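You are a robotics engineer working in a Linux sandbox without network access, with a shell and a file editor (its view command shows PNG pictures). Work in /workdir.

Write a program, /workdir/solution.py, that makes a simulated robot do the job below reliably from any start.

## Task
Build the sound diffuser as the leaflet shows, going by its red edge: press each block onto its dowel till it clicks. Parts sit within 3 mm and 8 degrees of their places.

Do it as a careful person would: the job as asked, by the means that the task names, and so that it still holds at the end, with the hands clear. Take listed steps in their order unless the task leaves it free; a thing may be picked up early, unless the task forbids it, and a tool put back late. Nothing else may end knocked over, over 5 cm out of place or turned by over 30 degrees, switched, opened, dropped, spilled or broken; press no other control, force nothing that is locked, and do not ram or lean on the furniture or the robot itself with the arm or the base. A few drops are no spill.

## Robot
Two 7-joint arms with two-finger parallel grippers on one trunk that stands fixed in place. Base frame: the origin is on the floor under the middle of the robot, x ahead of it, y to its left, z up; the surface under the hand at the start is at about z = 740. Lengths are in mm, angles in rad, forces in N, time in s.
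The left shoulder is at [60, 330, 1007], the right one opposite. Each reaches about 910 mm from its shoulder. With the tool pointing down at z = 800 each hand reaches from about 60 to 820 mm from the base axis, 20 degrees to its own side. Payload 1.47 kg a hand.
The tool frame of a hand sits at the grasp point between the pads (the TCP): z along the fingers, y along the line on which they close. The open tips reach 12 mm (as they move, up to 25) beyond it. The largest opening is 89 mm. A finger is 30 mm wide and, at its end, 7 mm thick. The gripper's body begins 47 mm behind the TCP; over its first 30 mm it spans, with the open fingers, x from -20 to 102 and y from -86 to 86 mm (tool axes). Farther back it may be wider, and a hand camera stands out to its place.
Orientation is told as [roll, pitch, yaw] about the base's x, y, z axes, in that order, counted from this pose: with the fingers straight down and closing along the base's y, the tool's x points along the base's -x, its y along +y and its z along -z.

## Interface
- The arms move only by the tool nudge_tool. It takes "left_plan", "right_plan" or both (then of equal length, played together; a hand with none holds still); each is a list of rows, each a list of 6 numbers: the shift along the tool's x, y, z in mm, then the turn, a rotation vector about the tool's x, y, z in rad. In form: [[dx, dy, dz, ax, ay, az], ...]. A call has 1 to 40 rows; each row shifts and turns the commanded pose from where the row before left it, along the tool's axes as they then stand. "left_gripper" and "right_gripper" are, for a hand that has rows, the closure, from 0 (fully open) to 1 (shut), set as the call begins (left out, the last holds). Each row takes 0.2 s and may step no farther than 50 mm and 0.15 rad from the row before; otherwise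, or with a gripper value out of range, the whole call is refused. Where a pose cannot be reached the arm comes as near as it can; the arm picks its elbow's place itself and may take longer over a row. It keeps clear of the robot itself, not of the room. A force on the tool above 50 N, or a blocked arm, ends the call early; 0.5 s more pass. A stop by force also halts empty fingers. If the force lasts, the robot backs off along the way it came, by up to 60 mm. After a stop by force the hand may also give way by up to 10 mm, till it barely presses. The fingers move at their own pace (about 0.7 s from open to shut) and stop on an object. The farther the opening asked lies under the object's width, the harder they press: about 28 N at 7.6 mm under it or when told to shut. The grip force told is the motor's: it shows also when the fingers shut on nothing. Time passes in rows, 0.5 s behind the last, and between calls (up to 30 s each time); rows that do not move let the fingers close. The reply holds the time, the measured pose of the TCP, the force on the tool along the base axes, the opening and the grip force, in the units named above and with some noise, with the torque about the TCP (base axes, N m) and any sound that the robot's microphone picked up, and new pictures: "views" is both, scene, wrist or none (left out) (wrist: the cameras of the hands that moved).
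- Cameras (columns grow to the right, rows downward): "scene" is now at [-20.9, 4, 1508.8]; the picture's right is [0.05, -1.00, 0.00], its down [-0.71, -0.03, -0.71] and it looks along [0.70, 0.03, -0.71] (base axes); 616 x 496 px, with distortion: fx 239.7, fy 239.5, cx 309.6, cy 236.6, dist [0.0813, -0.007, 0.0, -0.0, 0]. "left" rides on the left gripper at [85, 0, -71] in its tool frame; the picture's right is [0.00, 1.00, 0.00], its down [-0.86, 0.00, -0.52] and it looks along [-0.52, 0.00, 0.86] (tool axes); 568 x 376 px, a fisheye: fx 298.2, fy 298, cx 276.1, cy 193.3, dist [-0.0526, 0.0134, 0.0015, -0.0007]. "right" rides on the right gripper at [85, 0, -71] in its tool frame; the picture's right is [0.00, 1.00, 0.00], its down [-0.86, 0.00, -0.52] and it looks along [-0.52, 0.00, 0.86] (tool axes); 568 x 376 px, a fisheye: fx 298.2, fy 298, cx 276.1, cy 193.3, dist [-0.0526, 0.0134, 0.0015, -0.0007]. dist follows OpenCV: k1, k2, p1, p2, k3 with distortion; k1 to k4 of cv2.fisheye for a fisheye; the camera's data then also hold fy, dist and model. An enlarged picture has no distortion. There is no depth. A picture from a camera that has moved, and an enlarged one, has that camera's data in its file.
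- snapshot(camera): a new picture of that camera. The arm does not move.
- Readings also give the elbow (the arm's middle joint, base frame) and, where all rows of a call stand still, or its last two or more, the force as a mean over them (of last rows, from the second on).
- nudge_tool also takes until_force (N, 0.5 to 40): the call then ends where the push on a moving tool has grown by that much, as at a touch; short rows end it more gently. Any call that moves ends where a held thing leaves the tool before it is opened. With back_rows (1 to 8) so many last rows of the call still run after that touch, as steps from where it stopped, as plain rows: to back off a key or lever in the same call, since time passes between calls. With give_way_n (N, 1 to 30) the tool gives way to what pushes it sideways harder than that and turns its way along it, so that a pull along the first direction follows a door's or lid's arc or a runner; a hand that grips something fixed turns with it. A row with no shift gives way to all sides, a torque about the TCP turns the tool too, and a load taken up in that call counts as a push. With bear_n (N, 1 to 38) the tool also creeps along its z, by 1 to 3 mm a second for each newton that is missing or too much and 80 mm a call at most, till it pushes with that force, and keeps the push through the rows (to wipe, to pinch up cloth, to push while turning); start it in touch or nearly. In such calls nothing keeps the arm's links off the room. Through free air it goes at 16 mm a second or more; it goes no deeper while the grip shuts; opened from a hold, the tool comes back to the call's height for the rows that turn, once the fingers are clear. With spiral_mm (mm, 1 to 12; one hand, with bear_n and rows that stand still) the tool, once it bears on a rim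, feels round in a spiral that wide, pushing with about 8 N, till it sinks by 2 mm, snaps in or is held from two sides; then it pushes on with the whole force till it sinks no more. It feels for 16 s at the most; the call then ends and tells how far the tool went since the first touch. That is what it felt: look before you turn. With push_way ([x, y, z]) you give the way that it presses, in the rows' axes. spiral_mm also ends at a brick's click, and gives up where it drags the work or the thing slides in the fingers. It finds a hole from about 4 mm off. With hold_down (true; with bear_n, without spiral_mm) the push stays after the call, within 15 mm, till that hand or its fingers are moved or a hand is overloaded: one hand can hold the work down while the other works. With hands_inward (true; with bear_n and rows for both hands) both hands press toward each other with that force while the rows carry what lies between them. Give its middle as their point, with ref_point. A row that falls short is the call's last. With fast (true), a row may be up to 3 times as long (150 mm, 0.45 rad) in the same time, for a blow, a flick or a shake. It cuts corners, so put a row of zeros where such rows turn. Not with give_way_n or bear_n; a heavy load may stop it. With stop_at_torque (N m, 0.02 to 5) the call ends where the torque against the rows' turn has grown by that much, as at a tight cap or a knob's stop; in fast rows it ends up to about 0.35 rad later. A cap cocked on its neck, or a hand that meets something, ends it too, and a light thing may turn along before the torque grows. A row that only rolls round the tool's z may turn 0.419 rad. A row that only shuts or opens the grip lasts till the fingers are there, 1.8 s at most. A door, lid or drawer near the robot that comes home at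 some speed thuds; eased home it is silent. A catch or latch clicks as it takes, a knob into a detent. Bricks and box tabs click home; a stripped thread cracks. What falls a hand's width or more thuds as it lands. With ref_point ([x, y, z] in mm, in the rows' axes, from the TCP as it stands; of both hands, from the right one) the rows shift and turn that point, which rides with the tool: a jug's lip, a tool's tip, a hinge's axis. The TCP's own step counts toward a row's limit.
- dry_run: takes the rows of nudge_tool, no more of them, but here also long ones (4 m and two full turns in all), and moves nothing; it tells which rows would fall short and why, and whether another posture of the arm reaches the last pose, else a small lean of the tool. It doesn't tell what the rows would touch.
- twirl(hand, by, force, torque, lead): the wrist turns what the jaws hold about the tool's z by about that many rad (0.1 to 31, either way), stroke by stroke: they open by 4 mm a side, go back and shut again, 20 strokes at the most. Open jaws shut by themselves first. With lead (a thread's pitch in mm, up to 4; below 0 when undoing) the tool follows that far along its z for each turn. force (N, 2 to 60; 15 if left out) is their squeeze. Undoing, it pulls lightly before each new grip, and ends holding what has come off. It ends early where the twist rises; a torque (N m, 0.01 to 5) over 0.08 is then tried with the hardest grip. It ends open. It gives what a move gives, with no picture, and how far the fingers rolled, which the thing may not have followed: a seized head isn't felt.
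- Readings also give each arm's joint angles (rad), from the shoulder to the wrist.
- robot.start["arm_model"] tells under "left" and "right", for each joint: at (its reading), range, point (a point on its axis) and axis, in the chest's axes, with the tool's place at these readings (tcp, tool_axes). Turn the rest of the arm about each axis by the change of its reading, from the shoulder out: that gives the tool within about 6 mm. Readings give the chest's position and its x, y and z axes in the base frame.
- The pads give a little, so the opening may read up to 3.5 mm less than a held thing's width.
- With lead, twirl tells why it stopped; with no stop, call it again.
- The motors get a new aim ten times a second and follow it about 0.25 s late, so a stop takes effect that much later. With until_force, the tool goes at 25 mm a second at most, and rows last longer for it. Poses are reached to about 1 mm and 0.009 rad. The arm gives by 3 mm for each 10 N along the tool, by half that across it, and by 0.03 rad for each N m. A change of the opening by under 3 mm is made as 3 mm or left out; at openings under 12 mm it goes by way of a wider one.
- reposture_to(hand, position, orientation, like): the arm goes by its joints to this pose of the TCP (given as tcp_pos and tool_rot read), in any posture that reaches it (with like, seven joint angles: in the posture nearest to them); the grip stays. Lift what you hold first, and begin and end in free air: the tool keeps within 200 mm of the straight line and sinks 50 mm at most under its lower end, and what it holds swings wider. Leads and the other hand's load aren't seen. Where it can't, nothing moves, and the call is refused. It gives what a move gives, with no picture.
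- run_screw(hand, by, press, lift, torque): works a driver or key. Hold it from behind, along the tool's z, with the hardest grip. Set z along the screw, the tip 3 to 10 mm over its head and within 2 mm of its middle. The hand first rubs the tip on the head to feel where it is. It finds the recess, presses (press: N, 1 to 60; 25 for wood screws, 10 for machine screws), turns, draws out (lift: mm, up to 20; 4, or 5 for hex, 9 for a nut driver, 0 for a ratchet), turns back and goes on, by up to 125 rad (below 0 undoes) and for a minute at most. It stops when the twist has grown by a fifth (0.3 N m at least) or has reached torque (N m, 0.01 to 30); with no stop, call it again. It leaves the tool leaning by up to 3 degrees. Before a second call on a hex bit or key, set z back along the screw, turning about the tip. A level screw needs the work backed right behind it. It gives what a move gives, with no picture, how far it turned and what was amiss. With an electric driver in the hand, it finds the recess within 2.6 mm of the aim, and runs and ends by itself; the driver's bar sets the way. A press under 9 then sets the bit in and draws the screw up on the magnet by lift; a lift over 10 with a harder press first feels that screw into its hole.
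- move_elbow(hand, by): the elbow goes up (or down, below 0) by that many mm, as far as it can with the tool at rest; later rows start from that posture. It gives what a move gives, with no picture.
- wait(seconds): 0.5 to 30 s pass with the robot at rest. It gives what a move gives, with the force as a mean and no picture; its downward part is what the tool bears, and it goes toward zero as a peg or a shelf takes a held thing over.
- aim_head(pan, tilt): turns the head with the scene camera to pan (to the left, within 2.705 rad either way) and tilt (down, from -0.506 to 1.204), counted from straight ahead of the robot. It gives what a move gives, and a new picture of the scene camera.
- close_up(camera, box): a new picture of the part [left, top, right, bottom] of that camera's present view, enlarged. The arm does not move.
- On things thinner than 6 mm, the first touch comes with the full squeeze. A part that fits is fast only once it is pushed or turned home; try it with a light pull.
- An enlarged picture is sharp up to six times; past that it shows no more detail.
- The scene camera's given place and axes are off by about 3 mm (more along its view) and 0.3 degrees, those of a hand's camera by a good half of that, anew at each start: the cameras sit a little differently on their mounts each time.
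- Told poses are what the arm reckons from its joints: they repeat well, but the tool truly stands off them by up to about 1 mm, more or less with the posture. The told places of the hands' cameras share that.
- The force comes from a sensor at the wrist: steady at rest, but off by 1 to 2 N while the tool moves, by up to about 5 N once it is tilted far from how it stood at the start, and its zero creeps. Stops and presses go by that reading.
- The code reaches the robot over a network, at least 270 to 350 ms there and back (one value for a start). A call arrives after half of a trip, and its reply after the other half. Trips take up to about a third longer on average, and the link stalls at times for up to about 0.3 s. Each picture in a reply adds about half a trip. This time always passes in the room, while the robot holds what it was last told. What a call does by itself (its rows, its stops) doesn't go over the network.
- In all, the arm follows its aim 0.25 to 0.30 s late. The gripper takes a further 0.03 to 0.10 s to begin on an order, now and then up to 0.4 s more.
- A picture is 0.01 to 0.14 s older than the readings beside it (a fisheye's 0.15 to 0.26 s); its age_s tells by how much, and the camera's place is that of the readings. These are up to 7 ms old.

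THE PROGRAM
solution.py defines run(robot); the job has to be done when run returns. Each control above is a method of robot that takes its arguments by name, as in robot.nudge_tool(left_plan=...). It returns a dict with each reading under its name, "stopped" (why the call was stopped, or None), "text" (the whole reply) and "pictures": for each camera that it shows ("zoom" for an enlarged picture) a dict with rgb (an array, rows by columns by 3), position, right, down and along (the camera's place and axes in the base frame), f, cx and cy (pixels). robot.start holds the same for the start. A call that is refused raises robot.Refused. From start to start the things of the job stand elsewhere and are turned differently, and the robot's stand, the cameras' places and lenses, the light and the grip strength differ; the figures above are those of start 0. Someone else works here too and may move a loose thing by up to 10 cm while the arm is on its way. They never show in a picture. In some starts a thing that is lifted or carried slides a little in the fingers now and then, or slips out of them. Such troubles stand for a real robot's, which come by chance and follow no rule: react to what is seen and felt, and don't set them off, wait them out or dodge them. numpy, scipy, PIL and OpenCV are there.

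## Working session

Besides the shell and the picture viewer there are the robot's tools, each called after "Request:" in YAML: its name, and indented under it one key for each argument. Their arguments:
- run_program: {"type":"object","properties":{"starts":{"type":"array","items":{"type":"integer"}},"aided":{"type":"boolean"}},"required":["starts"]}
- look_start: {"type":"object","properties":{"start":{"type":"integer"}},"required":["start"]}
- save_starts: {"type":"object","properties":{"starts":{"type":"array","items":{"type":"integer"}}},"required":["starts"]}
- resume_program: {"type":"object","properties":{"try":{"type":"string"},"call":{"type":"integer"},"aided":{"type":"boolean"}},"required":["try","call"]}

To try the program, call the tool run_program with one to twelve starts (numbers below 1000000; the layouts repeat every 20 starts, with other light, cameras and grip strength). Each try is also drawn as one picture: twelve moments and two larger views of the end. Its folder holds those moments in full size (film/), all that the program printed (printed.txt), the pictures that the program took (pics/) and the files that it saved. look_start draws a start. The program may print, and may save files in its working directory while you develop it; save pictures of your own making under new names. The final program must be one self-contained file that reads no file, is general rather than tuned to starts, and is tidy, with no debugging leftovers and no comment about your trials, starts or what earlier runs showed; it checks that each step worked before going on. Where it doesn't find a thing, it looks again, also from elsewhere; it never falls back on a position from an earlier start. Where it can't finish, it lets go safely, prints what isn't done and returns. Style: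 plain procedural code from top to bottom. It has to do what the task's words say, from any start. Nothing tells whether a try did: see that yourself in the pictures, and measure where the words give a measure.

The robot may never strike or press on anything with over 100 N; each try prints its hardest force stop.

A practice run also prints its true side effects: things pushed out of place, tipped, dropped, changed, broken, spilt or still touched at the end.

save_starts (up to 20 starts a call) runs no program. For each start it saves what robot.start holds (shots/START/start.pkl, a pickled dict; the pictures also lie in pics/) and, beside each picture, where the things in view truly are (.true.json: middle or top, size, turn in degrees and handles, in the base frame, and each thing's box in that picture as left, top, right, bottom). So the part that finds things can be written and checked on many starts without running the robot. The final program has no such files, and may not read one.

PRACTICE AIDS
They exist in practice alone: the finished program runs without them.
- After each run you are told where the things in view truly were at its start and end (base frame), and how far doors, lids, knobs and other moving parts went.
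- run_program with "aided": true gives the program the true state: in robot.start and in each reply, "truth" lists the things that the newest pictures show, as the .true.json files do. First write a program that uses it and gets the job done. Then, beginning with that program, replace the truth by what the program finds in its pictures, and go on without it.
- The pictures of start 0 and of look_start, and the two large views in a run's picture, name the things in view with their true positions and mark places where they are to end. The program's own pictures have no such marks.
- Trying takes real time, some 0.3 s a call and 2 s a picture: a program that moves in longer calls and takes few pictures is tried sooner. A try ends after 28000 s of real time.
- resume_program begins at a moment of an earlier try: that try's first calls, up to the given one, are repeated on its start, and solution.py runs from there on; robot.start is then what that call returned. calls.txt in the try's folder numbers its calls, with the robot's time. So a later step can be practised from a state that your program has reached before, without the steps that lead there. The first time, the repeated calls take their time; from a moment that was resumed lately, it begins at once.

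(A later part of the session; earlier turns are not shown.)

```bash
cd /workdir; ls; ls dev dev/parts runs | head -80; wc -l dev/parts/*
```

```text
__pycache__
dev
pics
runs
shots
solution.py
start0
dev:
acc.pkl
base.py
build.sh
bundle.py
bundle2.py
col.pkl
col.py
col2.py
ds.py
grip.py
io_.py
lay0.pkl
lay21.pkl
lay22.pkl
lay24.pkl
lay26.pkl
lay29.pkl
lay30.pkl
lay32.pkl
lay33.pkl
lay38.pkl
m.png
mont.py
pan.py
parts
sol.py
t_census.py
t_plan.py
tile.py
vis.py

dev/parts:
a_head.py
b_pics.py
c_find.py
d_plan.py
e_move.py
f_look.py
g_task.py

runs:
002_start1
003_start0
004_start0
005_start0
006_start0
006_start17
006_start19
006_start3
007_start0
007_start21
007_start22
007_start24
007_start26
007_start29
007_start30
007_start32
007_start33
007_start38
008_start0
008_start21
  106 dev/parts/a_head.py
  152 dev/parts/b_pics.py
  191 dev/parts/c_find.py
  227 dev/parts/d_plan.py
  124 dev/parts/e_move.py
  172 dev/parts/f_look.py
  216 dev/parts/g_task.py
 1188 total
```

```bash
cd /workdir/dev; cat parts/a_head.py parts/b_pics.py
```

```text
"""Builds the sound diffuser: reads the leaflet, stands the blocks hole down, presses each onto its dowel.

Lengths are in mm, angles in rad. A pose is a place p and a rotation matrix R. A box is (p, R, half sizes).
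A block's own z runs from its hole to its top; the panel's own y runs away from its red edge.
"""
import itertools

import cv2
import numpy as np
from scipy.spatial.transform import Rotation
import pickle, time  # dbg
LOG = open("log.txt", "w") if __name__ != "sol" else None  # dbg
def note(*a): print("%.0f" % now.get("time", 0), *[np.round(x, 3 if np.abs(x).max() < 4 else 1) if isinstance(x, (np.ndarray, float)) and np.size(x) else x for x in a], file=LOG, flush=True)  # dbg

# Colours; the first four are also the kinds of block, in the order of the leaflet's steps.
CREAM, ORANGE, TEAL, BLACK, WOOD, MAT, RED, UNSEEN = range(8)
NAMES = ["short", "low", "high", "tall"]
LENGTHS = [30.0, 55.0, 80.0, 105.0]
COUNTS = [3, 4, 4, 4]
WIDTH, PITCH, DOWEL = 38.0, 39.0, 9.0
TABLE, BOARD, PANEL_TOP = 740.0, 752.0, 770.0
EYE, UP = np.eye(3), np.array([0.0, 0.0, 1.0])
DOWN = np.diag([-1.0, 1.0, -1.0])
CAMERA = np.array([85.0, 0.0, -71.0])
SIDES = {"left": 1, "right": -1}
# The panel's plate and red stripe as (middle, half sizes, colour), from the middle of its top face.
PANEL_PARTS = [(np.array([0, 0, -9.0]), np.array([107, 77.5, 9.0]), WOOD),
               (np.array([0, -67.25, 0.0]), np.array([100.55, 7.55, 0.01]), RED)]
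MIDDLE_ROW = 8.5
BOARD_HALF = np.array([150.0, 370.0, 6.0])

now = {}       # the newest readings
arms = {}      # for each hand: its joints' axes, the pose last commanded and the block it holds
casts = {}     # for each camera: how warm it shows the mat
world = {}     # the board, the panel and the leaflet's place
blocks = []    # every block found: kind, p, R, whether its hole's end is known, and its cell once seated


class Trouble(Exception):
    """A step did not go as expected; the work goes on after a fresh look at the table."""


# ---------------------------------------------------------------- geometry

def turn(axis, angle=1.0):
    return Rotation.from_rotvec(np.multiply.outer(angle, np.asarray(axis, float))).as_matrix()


def turn_vector(R):
    return Rotation.from_matrix(R).as_rotvec()


def unit(v):
    return v / (np.linalg.norm(v, axis=-1, keepdims=True) + 1e-12)


def half_of(kind):
    return np.array([WIDTH, WIDTH, LENGTHS[kind]]) / 2


def box_of(block):
    return block["p"], block["R"], half_of(block["kind"])


def placed(boxes, p, R):
    return [(p + R @ c, R @ Q, half) for c, Q, half in boxes]


def gaps(these, those):
    """The widest gap along any separating axis between each of these boxes and each of those."""
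    a, A, ha = (np.array(x)[:, None] for x in zip(*these))
    b, B, hb = (np.array(x)[None] for x in zip(*those))
    A, B = np.broadcast_arrays(A.swapaxes(-1, -2), B.swapaxes(-1, -2))
    crossed = np.cross(A[:, :, :, None], B[:, :, None]).reshape(*A.shape[:2], 9, 3)
    axes = unit(np.concatenate([A, B, crossed + 1e-6 * A[:, :, :1]], axis=2))
    reach = sum((np.abs(axes @ M.swapaxes(-1, -2)) * h[:, :, None]).sum(-1) for M, h in ((A, ha), (B, hb)))
    return (np.abs((axes * (a - b)[:, :, None]).sum(-1)) - reach).max(-1)


def screened(eye, points, boxes):
    """Which of the points are hidden from the eye by one of the boxes."""
    hidden = np.zeros(len(points), bool)
    for p, R, half in boxes:
        start, way = (eye - p) @ R, (points - eye) @ R + 1e-9
        a, b = (-half - start) / way, (half - start) / way
        enter, leave = np.minimum(a, b).max(1), np.maximum(a, b).min(1)
        hidden |= (enter < leave) & (enter > 0) & (enter < 0.995)
    return hidden


def tip_of(opening):
    """How far the finger tips reach beyond the TCP."""
    return np.sqrt(55 ** 2 - (opening / 2 - 9) ** 2) - 30


def hand_boxes(opening):
    """The hand in its tool frame: tips, pads, links and knuckles in pairs, then body, plug, wrist and camera."""
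    y, z = opening / 2, tip_of(opening)
    pairs = [(15, y, y + 7, z - 9, z), (16, y, y + 14, z - 38, z - 8), (17, y - 2, y + 20, z - 54, z - 36),
             (12, y, 57 + 0.7 * y, -85, z - 52)]
    spans = [(-x, x, s * y0, s * y1, z0, z1) for x, y0, y1, z0, z1 in pairs for s in (1, -1)]
    spans += [(-22, 22, -51, 51, -80, -46), (-38, 38, -51, 51, -230, -70), (-59, -30, -28, 28, -122, -78),
              (-70, 70, -70, 70, -310, -205), (37, 95, -14, 14, -132, -88), (71, 111, -23, 23, -101, -60)]
    return [(s.mean(1), EYE, np.ptp(s, axis=1) / 2) for s in np.array(spans, float).reshape(-1, 3, 2)]


# ---------------------------------------------------------------- pictures

def project(pic, points):
    d = np.asarray(points, float) - pic["position"]
    x, y, z = d @ pic["right"], d @ pic["down"], d @ pic["along"]
    k = pic.get("dist")
    if k is not None and pic["model"] == "fisheye":
        r = np.hypot(x, y) + 1e-9
        t = np.minimum(np.arctan2(r, z), 1.7)
        scale = t * np.polyval([k[3], k[2], k[1], k[0], 1], t * t) / r
    else:
        z = np.maximum(z, 1.0)
        scale = 1 / z if k is None else np.polyval([k[4], k[1], k[0], 1], np.minimum((x * x + y * y) / z ** 2, 4)) / z
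    return np.stack([pic["cx"] + pic["f"] * x * scale, pic["cy"] + pic.get("fy", pic["f"]) * y * scale], -1)


def sample(image, spots):
    """The image at these pixel places (an array of rows by columns by 2), smoothly between pixels."""
    return cv2.remap(image, spots.astype(np.float32), None, cv2.INTER_LINEAR, borderMode=cv2.BORDER_REPLICATE)


def colours_at(pic, spots):
    u, v = np.moveaxis(np.rint(spots).astype(int), -1, 0)
    h, w = pic["colours"].shape
    inside = (u >= 0) & (u < w) & (v >= 0) & (v < h)
    return np.where(inside, pic["colours"][np.clip(v, 0, h - 1), np.clip(u, 0, w - 1)], UNSEEN)


def edge_points(half, step=4.0):
    """Points along a box's twelve edges, each with its edge's direction and the normals of its two faces."""
    rows = []
    for k, a, b in itertools.product(range(3), (1, -1), (1, -1)):
        along, one, two = EYE[k], a * EYE[k - 1], b * EYE[k - 2]
        count = int(2 * half[k] / step)
        rows += [(half * (one + two + t * along), along, one, two) for t in (np.arange(count) * 2 + 1) / max(count, 1) - 1]
    return np.array(rows).swapaxes(0, 1)


def silhouette(pic, box):
    p, R, half = box
    corners = np.array(list(itertools.product((-1, 0, 1), repeat=3))) * half
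    mask = np.zeros(pic["rgb"].shape[:2], np.uint8)
    spots = np.clip(project(pic, p + corners @ R.T), -3000, 3000)
    cv2.fillConvexPoly(mask, cv2.convexHull(np.rint(spots * 4).astype(np.int32)), 1, shift=2)
    return mask > 0


def shades(rgb):
    """Warmth, greenness and brightness of each pixel, all logarithmic."""
    r, g, b = np.moveaxis(np.log(rgb + 3), -1, 0)
    return r - b, g - (r + b) / 2, (r + g + b) / 3


def classify(pic, camera, hand_parts=()):
    """Adds each pixel's colour to the picture. The wood and the mat in a camera's first picture tell its cast."""
    pic["smooth"] = cv2.GaussianBlur(pic["rgb"].astype(np.float32), (0, 0), 0.8)
    warm, green, bright = shades(cv2.GaussianBlur(pic["smooth"], (0, 0), 0.8))
    v, u = np.indices(warm.shape)
    unseen = (np.hypot(u - pic["cx"], v - pic["cy"]) > 0.95 * pic["f"]) & (pic.get("model") == "fisheye")
    for box in hand_parts:
        unseen |= silhouette(pic, box)
    plain = ~unseen & (np.abs(green - 0.02) < 0.09) & (bright > 3.7)
    if camera not in casts:
        tried, some = np.arange(-0.5, 0.2, 0.01), warm[plain][::5]
        support = [np.mean(np.abs(some - c) < 0.025) * np.mean(np.abs(some - c - 0.71) < 0.1) for c in tried]
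        casts[camera] = tried[np.argmax(support)]
    warm = warm - casts[camera]
    wood, mat = plain & (np.abs(warm - 0.71) < 0.1), plain & (np.abs(warm) < 0.06)
    bright = bright - np.median(np.r_[bright[wood], bright[mat] + 0.5, 5.0])
    green = green - np.median(np.r_[green[wood] - 0.04, green[mat], 0.0])
    colours = np.select(
        [unseen, (green > 0.14) & (warm < -0.05), (green < -0.22) & (warm > 0.6),
         (warm > 0.75) & (warm - 3 * green > 0.93 - 0.1 * bright), (warm < 0.14) & (bright > -1.7),
         (warm < 0.41) & (bright < -0.4) | (warm < 0.7) & (bright < -1.3), warm < np.minimum(0.56 - 0.25 * bright, 0.62)],
        [UNSEEN, TEAL, RED, ORANGE, MAT, BLACK, CREAM], WOOD)
    pic["colours"] = colours.astype(np.uint8)
    return pic


def edge_marks(pic, parts, p, R, others, span):
    """Finds the model's visible edges in the picture within span mm: model points, normals, offsets, weights."""
    marks = []
    others = list(others) + [(p + R @ middle, R, half - 0.3) for middle, half, _ in parts if half[2] > 1 and len(parts) > 2]
    for middle, half, colour in parts:
        points, along, one, two = edge_points(half)
        points = points + middle
        P = p + points @ R.T
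        sight = unit(pic["position"] - P)
        face_one, face_two = ((n @ R.T * sight).sum(1) for n in (one, two))
        spots = project(pic, P)
        inner = np.minimum(face_one, face_two) > 0
        keep = np.where(inner, np.minimum(face_one, face_two) > 0.12, np.maximum(face_one, face_two) > 0)
        keep &= (colours_at(pic, spots) != UNSEEN) & ~screened(pic["position"], P, others)
        if not keep.any():
            continue
        outward = np.where((face_one < face_two)[:, None], one, two)
        points, P, spots, inner, along, outward = (x[keep] for x in (points, P, spots, inner, along, outward))
        tangent = unit(project(pic, P + along @ R.T) - spots)
        normal = tangent[:, ::-1] * [1, -1]
        normal *= np.where((normal * (project(pic, P + outward @ R.T) - spots)).sum(1) < 0, -1, 1)[:, None]
        scale = pic["f"] / np.linalg.norm(P - pic["position"], axis=1).mean()
        reach = max(2.5, span * scale)
        steps = np.arange(-int(reach) - 4, int(reach) + 5)
        lines = spots[:, None] + steps[None, :, None] * normal[:, None]
        profile = np.mean([sample(pic["smooth"], lines + t * scale * tangent[:, None]) for t in (-1.5, -0.7, 0, 0.7, 1.5)], 0)
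        slope = np.linalg.norm(np.gradient(profile, axis=1), axis=2)
        seen = colours_at(pic, lines)
        inside, outside = np.roll(seen == colour, 3, 1), np.roll(seen == colour, -3, 1)
        likely = (0.15 + inside) * np.where(inner[:, None], 0.15 + outside, 1.15 - 0.6 * outside)
        peak = (slope >= np.roll(slope, 1, 1)) & (slope >= np.roll(slope, -1, 1)) & (np.abs(steps) <= reach)
        peak &= (np.roll(seen, 2, 1) != UNSEEN) & (np.roll(seen, -2, 1) != UNSEEN)
        merit = peak * likely * np.sqrt(slope) * np.exp(-0.7 * (steps / reach) ** 2)
        rows, best = np.arange(len(P)), np.clip(merit.argmax(1), 1, len(steps) - 2)
        before, top, after = (slope[rows, best + k] for k in (-1, 0, 1))
        offset = steps[best] + np.clip(0.5 * (before - after) / np.minimum(before - 2 * top + after, -1e-6), -0.5, 0.5)
        weight = (merit[rows, best] > 0) * np.minimum(likely[rows, best], 1) * np.clip((top - 1) / 6, 0, 1)
        marks.append(np.c_[points, normal, (spots * normal).sum(1) + offset, weight, np.full(len(P), scale), ~inner])
    return np.vstack(marks) if marks else np.zeros((0, 9))


def fit(pics, parts, p, R, others, doubt, spans=(7, 4, 2, 1.2), axes=EYE):
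    """Moves a model onto its edges in the pictures. doubt is how far its pose may be off along and about the axes.

    Returns the pose and the share of its outline that then lies on edges."""
    def pose_at(x):
        return p + axes @ x[:3], turn(axes @ x[3:]) @ R

    def misses(x):
        q, Q = pose_at(x)
        return np.concatenate([(project(pic, q + m[:, :3] @ Q.T) * m[:, 3:5]).sum(1) - m[:, 5] for pic, m in zip(pics, marks)])

    x, doubt, nudge = np.zeros(6), np.array(doubt, float) + 1e-6, np.diag([0.1] * 3 + [0.002] * 3)
    for span in spans:
        marks = [edge_marks(pic, parts, *pose_at(x), others, span) for pic in pics]
        weight, scale, outer = np.vstack(marks)[:, 6:].T
        if outer.sum() < 12:
            return p, R, 0.0
        miss, step = misses(x), np.zeros(6)
        J = np.array([(misses(x + d) - miss) / d.sum() for d in nudge]).T
        for width in (0.6, 0.4, 0.25, 0.25):
            noise = np.maximum(width * span * scale, 0.6)
            w = weight / (1 + ((miss + J @ step) / noise) ** 2) ** 2 / np.maximum(scale, 1) ** 2
            step = -np.linalg.solve(J.T * w @ J + np.diag(doubt ** -2), J.T @ (w * miss) + x / doubt ** 2)
        x = x + step
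    on_edge = (np.abs(misses(x)) < np.maximum(1.2 * scale, 1.3)) & (weight > 0.1)
    return *pose_at(x), on_edge[outer > 0].mean()


def block_parts(kind):
    return [(np.zeros(3), half_of(kind), kind)]
```

```bash
cd /workdir/dev; cat parts/c_find.py parts/d_plan.py
```

```text
# ---------------------------------------------------------------- finding things

def ground(xs, ys, z):
    x, y = np.meshgrid(xs, ys, indexing="ij")
    return np.stack([x, y, np.full(x.shape, float(z))], -1)


def patches(mask, bridge=1):
    """The patches of a mask as arrays of (column, row), the largest first; gaps narrower than bridge don't part them."""
    numbers = cv2.connectedComponents(cv2.dilate(mask.astype(np.uint8), np.ones((bridge, bridge), np.uint8)))[1] * mask
    sizes = np.bincount(numbers.ravel())[1:]
    return [np.argwhere(numbers == n + 1)[:, ::-1] for n in np.argsort(-sizes)[:8]]


def long_box(spots):
    """The middle, direction, length and width of the smallest rectangle round these spots."""
    middle, size, angle = cv2.minAreaRect(spots.astype(np.float32))
    return np.array(middle), np.radians(angle + 90 * (size[0] < size[1])), max(size), min(size)


def seen_on_level(pics, colour, z):
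    """A map of the level z in steps of 2 mm: where most pictures show this colour, and each step's place."""
    places = ground(np.arange(250, 950, 2.0), np.arange(-650, 650, 2.0), z)
    seen = np.array([colours_at(pic, project(pic, places)) for pic in pics])
    mask = (seen == colour).sum(0) * 2 >= np.maximum((seen != UNSEEN).sum(0), 1)
    return cv2.medianBlur(mask.astype(np.uint8), 3), places


def find_board(pics):
    """The box of the work board, by its mat."""
    mask, places = seen_on_level(pics, MAT, BOARD)
    share = cv2.blur(mask.astype(np.float32), (int(BOARD_HALF[1]) - 9, int(BOARD_HALF[0]) - 9))
    if share.max() < 0.3:
        return None
    return places[share > share.max() - 0.002].mean(0) - BOARD_HALF[2] * UP, EYE, BOARD_HALF


def find_panel(pics, parts=PANEL_PARTS):
    """The panel's pose, by its red stripe and then by its edges."""
    best = (None, None, 0.4)
    mask, places = seen_on_level(pics, RED, PANEL_TOP)
    for patch in patches(mask > 0, 30):
        middle, angle, length, width = long_box(places[patch[:, 1], patch[:, 0], :2])
        if 150 < length < 230 and width < 35:
            for R in turn(UP, [angle, angle + np.pi]):
                p = np.r_[middle, PANEL_TOP] - R @ PANEL_PARTS[1][0]
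                best = max(best, fit(pics, parts, p, R, [], [10, 10, 0, 0, 0, 0.1], (12, 7, 4, 2)), key=lambda f: f[2])
    return None if best[0] is None else best[:2]


def inside_board(p):
    """How far a place lies within the board's edge."""
    middle, _, half = world["board"]
    return (half - np.abs(p - middle))[..., :2].min(-1)


def resting(kind, place, floor, yaw, lying):
    """The pose of a block that stands or lies at this place; lying, its own z points along the yaw."""
    R = turn(UP, yaw) @ (turn(EYE[1], np.pi / 2) if lying else EYE)
    return np.r_[place, floor + (WIDTH if lying else LENGTHS[kind]) / 2], R


def guesses(pics, kinds):
    """Rough poses of blocks, from where all the pictures agree on a block's colour."""
    step, levels = 3.0, np.arange(BOARD + 4, BOARD + 105, 10.0)
    xs, ys = np.arange(230, 920, step), np.arange(-600, 600, step)
    seen = np.array([[colours_at(pic, project(pic, ground(xs, ys, z))) for z in levels] for pic in pics], np.uint8)
    views, against = np.maximum((seen != UNSEEN).sum(0), 2), ((seen >= WOOD) & (seen != UNSEEN)).sum(0)
    u, v = np.meshgrid(*[np.arange(-20, 21) * step] * 2, indexing="ij")
    found = []
    for kind, lying in itertools.product(kinds, (False, True)):
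        length, height = (LENGTHS[kind], WIDTH) if lying else (WIDTH, LENGTHS[kind])
        votes = (((seen == kind).sum(0) - 1.5 * against) / views)[levels < BOARD + height - 2].mean(0).astype(np.float32)
        yaws, scores = np.arange(0, np.pi if lying else np.pi / 2, np.pi / 18), []
        for yaw in yaws:
            a, b = np.abs(u * np.cos(yaw) + v * np.sin(yaw)) - length / 2, np.abs(v * np.cos(yaw) - u * np.sin(yaw)) - WIDTH / 2
            body, ring = np.clip(0.5 - np.maximum(a, b) / step, 0, 1), np.abs(np.maximum(a, b) - 7) < 4
            scores.append(cv2.filter2D(votes, -1, body / body.sum()) - 0.3 * cv2.filter2D(np.maximum(votes, 0), -1, ring / ring.sum()))
        best, turned = np.max(scores, 0), np.argmax(scores, 0)
        for _ in range(COUNTS[kind] + 3):
            i, j = np.unravel_index(best.argmax(), best.shape)
            if best[i, j] < 0.05:
                break
            within = inside_board(np.array([xs[i], ys[j], 0]))
            for floor in [BOARD] * int(within > -20) + [TABLE] * int(within < 0):
                found.append((kind, *resting(kind, [xs[i], ys[j]], floor, yaws[turned[i, j]], lying)))
            cv2.circle(best, (int(j), int(i)), int(26 / step), -1.0, -1)
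    return found


def cover(pics, box, kind, taken):
    """The shares of a box's silhouettes that show its colour (where not yet taken) and that show the ground."""
    counts = np.zeros(UNSEEN + 2)
    for pic, done in zip(pics, taken):
        mask = silhouette(pic, box)
        pixel = (np.linalg.norm(pic["position"] - box[0]) / pic["f"]) ** 2
        counts += pixel * np.bincount(np.where(done[mask], UNSEEN + 1, pic["colours"][mask]), minlength=UNSEEN + 2)
    whole = counts.sum() - counts[UNSEEN] + 500
    return counts[kind] / whole, counts[WOOD:UNSEEN].sum() / whole, whole


def count_blocks(pics, fixed):
    """All loose blocks that the pictures show; fixed are the blocks that are known to be in place."""
    found = list(fixed)
    wanted = lambda kind: COUNTS[kind] - sum(b["kind"] == kind for b in found)
    taken = [np.zeros(pic["colours"].shape, bool) for pic in pics]
    tried = []
    for kind, p, R in guesses(pics, [k for k in range(4) if wanted(k)]):
        p, R, share = fit(pics, block_parts(kind), p, R, [box_of(b) for b in fixed], [8, 8, 0, 0, 0, 0.2], (8, 5, 3))
        tried.append((dict(kind=kind, p=p, R=R, known=False, cell=None), share))
    fresh = found[:]
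    while True:
        for block in fresh:
            tried = [t for t in tried if wanted(t[0]["kind"]) and gaps([box_of(t[0])], [box_of(block)]) > -6]
            for pic, done in zip(pics, taken):
                done |= silhouette(pic, box_of(block))
        merits = [0.0]
        for block, share in tried:
            own, bare, whole = cover(pics, box_of(block), block["kind"], taken)
            unusual = block["kind"] == CREAM and block["R"][2, 2] < 0.5
            merits.append((own - 2 * bare - 0.15 * unusual) * whole * (0.5 + share) * (own > 0.3 and bare < 0.25 and share > 0.2))
        if max(merits) <= 0:
            break
        fresh = [tried[int(np.argmax(merits)) - 1][0]]
        found += fresh
    for block in found[len(fixed):]:
        others = [box_of(b) for b in found if b is not block]
        block["p"], block["R"], share = fit(pics, block_parts(block["kind"]), block["p"], block["R"], others, [5, 5, 0, 0, 0, 0.15], (4, 2.5, 2))
        block["share"] = share  # dbg
    return found


def read_figure(pic):
    """The kinds of block in the leaflet's figure from above, by rows from the red edge and columns from the left."""
    row, column, dv, du = np.meshgrid(range(3), range(5), *[np.linspace(-0.33, 0.33, 5)] * 2, indexing="ij")
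    high, best = row + dv + 1.0, (0.85, None)
    for patch in patches(pic["colours"] == RED, 3):
        middle, angle, length, width = long_box(patch)
        if length < 40 or length < 7 * width:
            continue
        along = np.array([np.cos(angle), np.sin(angle)]) * np.sign(np.cos(angle)) * length * PITCH / 201
        for squash, skew, taper in itertools.product(np.arange(0.6, 1.2, 0.03), np.arange(-0.4, 0.41, 0.04), (0, 0.015, 0.03)):
            across = (column + du - 2) * (1 + taper * high) + skew * high
            spots = middle + np.multiply.outer(across, along) + np.multiply.outer(squash * high, along[::-1] * [1, -1])
            seen = colours_at(pic, spots).reshape(15, 25)
            light = shades(sample(pic["smooth"], spots.reshape(15, 25, 2)))[2]
            grey = (seen != ORANGE) & (seen != TEAL) & (seen != RED)
            if grey.any():
                seen = np.where(grey, np.where(light > np.percentile(light[grey], [15, 85]).mean(), CREAM, BLACK), seen)
            votes = (seen[:, :, None] == np.arange(4)).mean(1)
            if votes.max(1).mean() > best[0] and np.bincount(votes.argmax(1), minlength=4).tolist() == COUNTS:
                best = (votes.max(1).mean(), votes.argmax(1).reshape(3, 5))
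    return best[1]


def find_leaflet(pic):
    """The leaflet's white sheet behind the board: its frame in the picture and a box round it, or None."""
    middle, _, half = world["board"]
    behind = (middle + [half[0] + 200, 0, 110], EYE, np.array([170, 600, 120]))
    warm, _, bright = shades(pic["smooth"])
    white = (pic["colours"] == CREAM) & silhouette(pic, behind) & (warm - casts["scene"] < 0.42) & (bright > 4.6)
    found = patches(cv2.medianBlur(white.astype(np.uint8), 3) > 0, 5)
    if not found or np.ptp(found[0], axis=0).min() < 0.12 * pic["f"]:
        return None
    places = ground(np.arange(750, 1200, 4.0), np.arange(-600, 700, 4.0), TABLE).reshape(-1, 3)
    spots = project(pic, places)
    corners = [found[0][np.argmax(found[0] @ [side, 1.0])] for side in (-0.6, 0.6)]
    left, right = (places[np.argmin(np.linalg.norm(spots - corner, axis=1))] for corner in corners)
    R = turn(UP, np.arctan2(right[0] - left[0], left[1] - right[1])) @ turn(EYE[1], 0.12)
    box = ((left + right) / 2 + R @ [45, 0, 120], R, np.array([50, np.linalg.norm(left - right) / 2 + 15, 125]))
    return np.r_[found[0].min(0), found[0].max(0)], box


def hole_depth(pic, block, end, others):
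    """How much darker the middle of an end face is than the rest of it; None where the picture can't tell."""
    p, R, half = box_of(block)
    middle = p + end * half[2] * R[:, 2]
    u, v = np.meshgrid(*[np.arange(-14, 14.1, 0.5)] * 2)
    points = middle + u[..., None] * R[:, 0] + v[..., None] * R[:, 1]
    spots, radius = project(pic, points), np.hypot(u, v)
    free = (colours_at(pic, spots) != UNSEEN) & ~screened(pic["position"], points.reshape(-1, 3), others).reshape(u.shape)
    if unit(pic["position"] - middle) @ R[:, 2] * end < 0.4 or not free[radius < 7].all():
        return None
    light = np.log(sample(pic["smooth"], spots).max(-1) + 6)
    ring = free & (radius > 7) & (radius < 13)
    plane = np.linalg.lstsq(np.c_[u[ring], v[ring], ring[ring]], light[ring], rcond=None)[0]
    dark = cv2.GaussianBlur(plane[0] * u + plane[1] * v + plane[2] - light, (0, 0), 3)
    cv2.imwrite("hole_%04d_%d_%03d.png" % (now.get("time", 0), block["kind"], 100 * max(dark[radius < 4].max(), 0)), sample(pic["rgb"], spots)[:, :, ::-1])  # dbg
    return dark[radius < 4].max()


# ---------------------------------------------------------------- planning

def forward(hand, q):
    """The tool's poses at these rows of joint angles, and each joint's point and axis."""
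    arm = arms[hand]
    R, shift, points, axes = np.tile(EYE, (len(q), 1, 1)), np.zeros((len(q), 3)), [], []
    for point, axis, angle in zip(arm["point"], arm["axis"], (q - arm["at"]).T):
        points.append(R @ point + shift)
        axes.append(R @ axis)
        R = R @ turn(axis, angle)
        shift = points[-1] - R @ point
    return R @ arm["tcp"] + shift, R @ arm["tool"], np.stack(points, 1), np.stack(axes, 1)


def inverse(hand, p, R, seed=None):
    """Joint angles, with the elbow up, for rows of tool poses, and how strained each posture is (inf: out of reach)."""
    arm, count = arms[hand], len(p)
    wrist = p - 247 * R[:, :, 2] - arm["point"][0]
    if seed is None:
        p, R, wrist = (np.concatenate([x, x]) for x in (p, R, wrist))
        q = np.tile([0, 0.3, 0, 1.5, 0, 1.2, 0], (2 * count, 1))
        q[:, 0], q[count:, 5] = np.arctan2(wrist[:, 1], wrist[:, 0]), -0.7
        rest = forward(hand, q)[1].swapaxes(1, 2) @ R
        q[:, 6] = np.arctan2(rest[:, 1, 0] - rest[:, 0, 1], rest[:, 0, 0] + rest[:, 1, 1])
    else:
        q = np.tile(seed, (count, 1))
    for _ in range(22):
        place, tool, points, axes = forward(hand, q)
        miss = np.c_[(p - place) / 300, turn_vector(R @ tool.swapaxes(1, 2))]
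        J = np.concatenate([np.cross(axes, place[:, None] - points) / 300, axes], 2)
        J[:, 2] = 0
        step = (J @ np.linalg.solve(J.swapaxes(1, 2) @ J + 5e-4 * np.eye(6), miss[..., None]))[..., 0]
        q = q + step * 0.45 / np.maximum(np.abs(step).max(1, keepdims=True), 0.45)
    if seed is None:
        q[:, [4, 6]] = (q[:, [4, 6]] + np.pi) % (2 * np.pi) - np.pi
    slack = np.minimum(q - arm["range"][:, 0], arm["range"][:, 1] - q).min(1)
    fine = (np.abs(miss).max(1) < 0.002) & (slack > 0.1) & (q[:, 3] > 0.62) & (np.abs(q[:, 5]) > 0.3)
    fine &= (np.hypot(wrist[:, 0], wrist[:, 1]) > 230) & (wrist[:, 0] > 130)
    strain = 3 * np.maximum(0.95 - q[:, 3], 0) + 2 * np.maximum(0.4 - slack, 0) + 0.1 * np.abs(q[:, 4:]).sum(1) + 0.5 * (q[:, 5] < 0.5)
    strain = np.where(fine, strain, np.inf).reshape(-1, count)
    return q.reshape(-1, count, 7)[strain.argmin(0), np.arange(count)], strain.min(0)


def reachable(hand, p, R, cost):
    """Those of the tool poses that the arm reaches, the cheapest first, as (cost, number, joint angles)."""
    wrist = p - 247 * R[:, :, 2] - arms[hand]["point"][0]
    along = (wrist * R[:, :, 2]).sum(1)
    near = np.hypot(along, np.sqrt(np.maximum((wrist ** 2).sum(1) - along ** 2, 0)) - 76) < 650
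    numbers = np.flatnonzero(near & (R[:, 2, 2] < -0.15))
    if not len(numbers):
        return []
    q, strain = inverse(hand, p[numbers], R[numbers])
    total = cost[numbers] + strain
    return [(total[i], numbers[i], q[i]) for i in np.argsort(total) if total[i] < np.inf]


def cell_pose(cell):
    """The place of the foot of a cell's dowel, and the panel's turn."""
    p, R = world["panel"]
    return p + R @ [(cell[1] - 2) * PITCH, MIDDLE_ROW + (cell[0] - 1) * PITCH, 0], R


def obstacles(but=None):
    """Boxes round all that stands in the room, and last of them the table, the board and the panel."""
    if not (world["board"] and world["panel"] and world["leaflet"]):
        return [(np.array([650, 0, TABLE]), EYE, np.array([600, 900, 130]))]
    middle, _, half = world["board"]
    boxes = [box_of(b) for b in blocks if b is not but] + [world["leaflet"]]
    boxes.append((middle + [half[0] + 250, 0, 0], EYE, np.array([190, 700, 60])))
    taken = [b["cell"] for b in blocks]
    for cell in itertools.product(range(3), range(5)):
        if cell not in taken:
            p, R = cell_pose(cell)
            boxes.append((p + UP * DOWEL / 2, R, np.array([3, 3, DOWEL / 2])))
    p, R = world["panel"]
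    return boxes + [(np.array([650, 0, TABLE - 50]), EYE, np.array([600, 900, 50])), world["board"],
                    (p + R @ PANEL_PARTS[0][0], R, PANEL_PARTS[0][1])]


def room(these, those):
    """The least gap between two sets of boxes, told up to 40 mm."""
    a, _, ha = map(np.array, zip(*these))
    b, B, hb = map(np.array, zip(*those))
    outside = np.maximum(np.abs((a[:, None, None] - b[None, :, None]) @ B)[:, :, 0] - hb, 0)
    near = np.linalg.norm(outside, axis=2) - np.linalg.norm(ha, axis=1)[:, None] < 40
    if not near.any():
        return 40.0
    return min(gaps([these[i] for i in np.flatnonzero(near.any(1))], [those[i] for i in np.flatnonzero(near.any(0))]).min(), 40.0)


def hand_room(p, R, opening, others):
    boxes = [(c, Q, half + 3 * (i > 5)) for i, (c, Q, half) in enumerate(hand_boxes(opening))]
    return room(placed(boxes, p, R), others)


def station(hand, p, R, q, opening, box, others, least):
    """Checks a tool pose at which the hand takes or leaves the block in box, and its straight way there from above.

    Returns the room that the hand has, the place where that way begins and the joint angles there; or None."""
    space = hand_room(p, R, opening, others + [box])
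    if space < least:
        return None
    way = unit(UP - R[:, 1] * R[2, 1])
    foot = box[0][2] - np.abs(box[1][2]) @ box[2]
    column = (box[0] + 200 * UP, EYE, np.abs(box[1]) @ box[2] + 220 * UP)
    tops = [c[2] + np.abs(Q[2]) @ half for (c, Q, half), gap in zip(others, gaps([column], others)[0]) if gap < 25]
    rise = max(60, (max(tops, default=0) + 14 - foot) / way[2])
    above, strain = inverse(hand, p + np.outer([rise / 2, rise], way), np.array([R, R]), q)
    if strain.max() == np.inf:
        return None
    space = min(space, *[hand_room(p + h * way, R, opening, others + [box]) for h in np.linspace(0, rise, 6)[1:]])
    return (space, p + rise * way, above[1]) if space >= least else None


def grasps(kind):
    """Tool poses in a block's own frame, each with its cost and by how much its fingers lean off the block's sides."""
    end, found = LENGTHS[kind] / 2 - 10, []
    for side, tilt, lean in itertools.product(range(4), np.radians(range(-180, 180, 10)), np.radians([0, -12, 12, -24, 24])):
        R = turn(UP, side * np.pi / 2) @ DOWN @ turn(EYE[1], tilt) @ turn(EYE[0], lean)
        spots = [end * np.sign(np.cos(tilt))] if abs(np.cos(tilt)) > 0.7 else np.linspace(4 - end, end - 4, 1 + 2 * min(kind, 2))
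        for spot, depth in itertools.product(spots, (10, 5, 1) if lean == 0 else (4, -1)):
            found.append((spot * UP + R[:, 2] * (depth - tip_of(WIDTH)), R, 0.12 * (10 - depth) + 25 * abs(lean), lean))
    return [np.array(x) for x in zip(*found)]


def free_cells(kind):
    taken = [b["cell"] for b in blocks]
    return [cell for cell in np.ndindex(3, 5) if world["figure"][cell] == kind and cell not in taken]


def goals(block, aim):
    """Poses that a block may be taken to, with their costs and cells: aim is "dowel", "stand" or "lay"."""
    kind, found = block["kind"], []
    if aim == "dowel":
        for cell, side in itertools.product(free_cells(kind), range(4)):
            p, R = cell_pose(cell)
            found.append((p + UP * LENGTHS[kind] / 2, R @ turn(UP, side * np.pi / 2), 0.0, cell))
        return found
    front = world["board"][0][0] - BOARD_HALF[0]
    others = [box for box in obstacles(block)[:-3]] + obstacles()[-1:]
    for x, y in itertools.product((front - 110, front - 170), (0, -110, 110, -220, 220)):
        spot = (np.array([x, y, TABLE + 50]), EYE, np.array([30, 30, 50]))
        if room([spot], others) >= 40 and np.hypot(*(block["p"] - spot[0])[:2]) > 40 * (aim == "lay"):
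            for yaw, side in itertools.product(np.arange(12) * np.pi / 6, range(4 if aim == "lay" else 1)):
                p, R = resting(kind, [x, y], TABLE, yaw, aim == "lay")
                askew = (aim == "lay") * (1 - (R[0, 2] if block["known"] else abs(R[0, 2])))
                found.append((p, R @ turn(UP, side * np.pi / 2), abs(y) / 200 + (front - x - 110) / 200 + 2 * askew, None))
    return found


def plan_place(hand, block, grip, targets):
    """The best of the goals for a block that sits in the hand with the pose grip, or None."""
    if not targets:
        return None
    P, Q, cost, cells = zip(*targets)
    R = np.array(Q) @ grip[1].T
    p = np.array(P) - R @ grip[0]
    cost = np.array(cost) + np.where(np.abs(R[:, 2, 1]) < 0.2, np.arccos(np.clip(-R[:, 2, 2], -1, 1)) ** 2 * (6 if cells[0] else 1), np.inf)
    others = obstacles(block)
    for total, i, q in reachable(hand, p, R, cost)[:8]:
        box = (P[i], Q[i], half_of(block["kind"]) - [4, 4, 0])
        found = station(hand, p[i], R[i], q, WIDTH + 12, box, others, 1.0 if arms[hand]["grip"] else 3.0)
        if found:
            return dict(cost=total, p=P[i], R=Q[i], cell=cells[i], above=found[1], tool=R[i], q=found[2])
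    return None


def plan_move(block, aim, hands):
    """The best way to take the block and bring it to one of the aim's goals, or None."""
    targets = goals(block, aim)
    if not targets:
        return None
    gp, gR, cost, lean = grasps(block["kind"])
    p, R = block["p"] + gp @ block["R"].T, block["R"] @ gR
    square = gR @ turn(EYE[0], -lean)
    upright = {"dowel": square[:, 2, 2] < -0.8, "stand": square[:, 2, 2] < -0.15, "lay": np.abs(square[:, 2, 2]) < 0.8}[aim]
    end_tilt = np.zeros(len(p)) if aim == "lay" else np.arccos(np.clip(-square[:, 2, 2], -1, 1))
    cost = cost + np.arccos(np.clip(-R[:, 2, 2], -1, 1)) ** 2 + end_tilt ** 2 * (6 if aim == "dowel" else 1)
    cost = cost + (np.abs(gp[:, 2] + 14 * gR[:, 2, 2]) / 60 if aim == "lay" else -gp[:, 2] / 100)
    level = (np.abs((block["R"] @ square)[:, 2, 1]) < 0.5) & (R[:, 2, 2] < -0.3)
    numbers = np.flatnonzero(upright & level)
    options = [(c + 0.5 * arms[hand]["parked"], numbers[i], q, hand) for hand in hands
               for c, i, q in reachable(hand, p[numbers], R[numbers], cost[numbers])]
    others, best, placings = obstacles(block), None, {}
    for base, i, q, hand in sorted(options, key=lambda option: option[0]):
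        if best and base > best["cost"] - 0.3 or len(placings) > 40:
            break
        for opening in np.array([56, 48]) + 36 * abs(lean[i]):
            found = station(hand, p[i], R[i], q, opening, box_of(block), others, 2.5)
            if found:
                break
        else:
            continue
        grip = (-square[i].T @ (gp[i] + (tip_of(WIDTH) - 6) * (gR[i, :, 2] - square[i, :, 2])), square[i].T)
        key = (hand, *np.round(np.r_[grip[0] / 3, grip[1].ravel()], 1))
        if key not in placings:
            placings[key] = plan_place(hand, block, grip, targets)
        place = placings[key]
        if place:
            total = base + place["cost"] - end_tilt[i] ** 2 * (6 if aim == "dowel" else 1) + 0.3 * max(7 - found[0], 0)
            if not best or total < best["cost"]:
                best = dict(cost=total, block=block, aim=aim, hand=hand, grasp=(gp[i], gR[i]), grip=grip,
                            opening=opening, above=found[1], tool=R[i], q=found[2])
                best["info"] = "tilt %.0f lean %.0f end %.0f room %.1f open %.0f" % (np.degrees(np.arccos(-R[i, 2, 2].clip(-1, 1))), np.degrees(lean[i]), np.degrees(end_tilt[i]), found[0], opening), place["cell"], np.round(q, 1).tolist()  # dbg
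    return best


def plan_view(hands, target, sights, costs, hidden_by):
    """A hand, tool pose and joint angles that put its camera on one of the sights (offsets from the target), or None."""
    poses = []
    for sight, cost in zip(sights, costs):
        if not screened(target + sight, target + np.vstack([8 * EYE, -8 * EYE]), hidden_by).any():
            for yaw, off in itertools.product(np.arange(12) * np.pi / 6, (0.1, 0.35, 0.55)):
                R, ray = turn(UP, yaw) @ DOWN, np.array([-np.sin(off), 0, np.cos(off)])
                R = Rotation.align_vectors([-unit(sight)], [R @ ray])[0].as_matrix() @ R
                poses.append((target + sight - R @ CAMERA, R, cost + np.arccos(-R[2, 2].clip(-1, 1)) ** 2 + abs(off - 0.35)))
    if not poses:
        return None
    p, R, cost = map(np.array, zip(*poses))
    options = [(c + 0.5 * arms[hand]["parked"], i, q, hand) for hand in hands for c, i, q in reachable(hand, p, R, cost)]
    others = obstacles()
    for total, i, q, hand in sorted(options, key=lambda option: option[0]):
        if hand_room(p[i], R[i], arms[hand]["opening"], others) > 15:
            return dict(cost=total, hand=hand, above=p[i], tool=R[i], q=q)
    return None
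```

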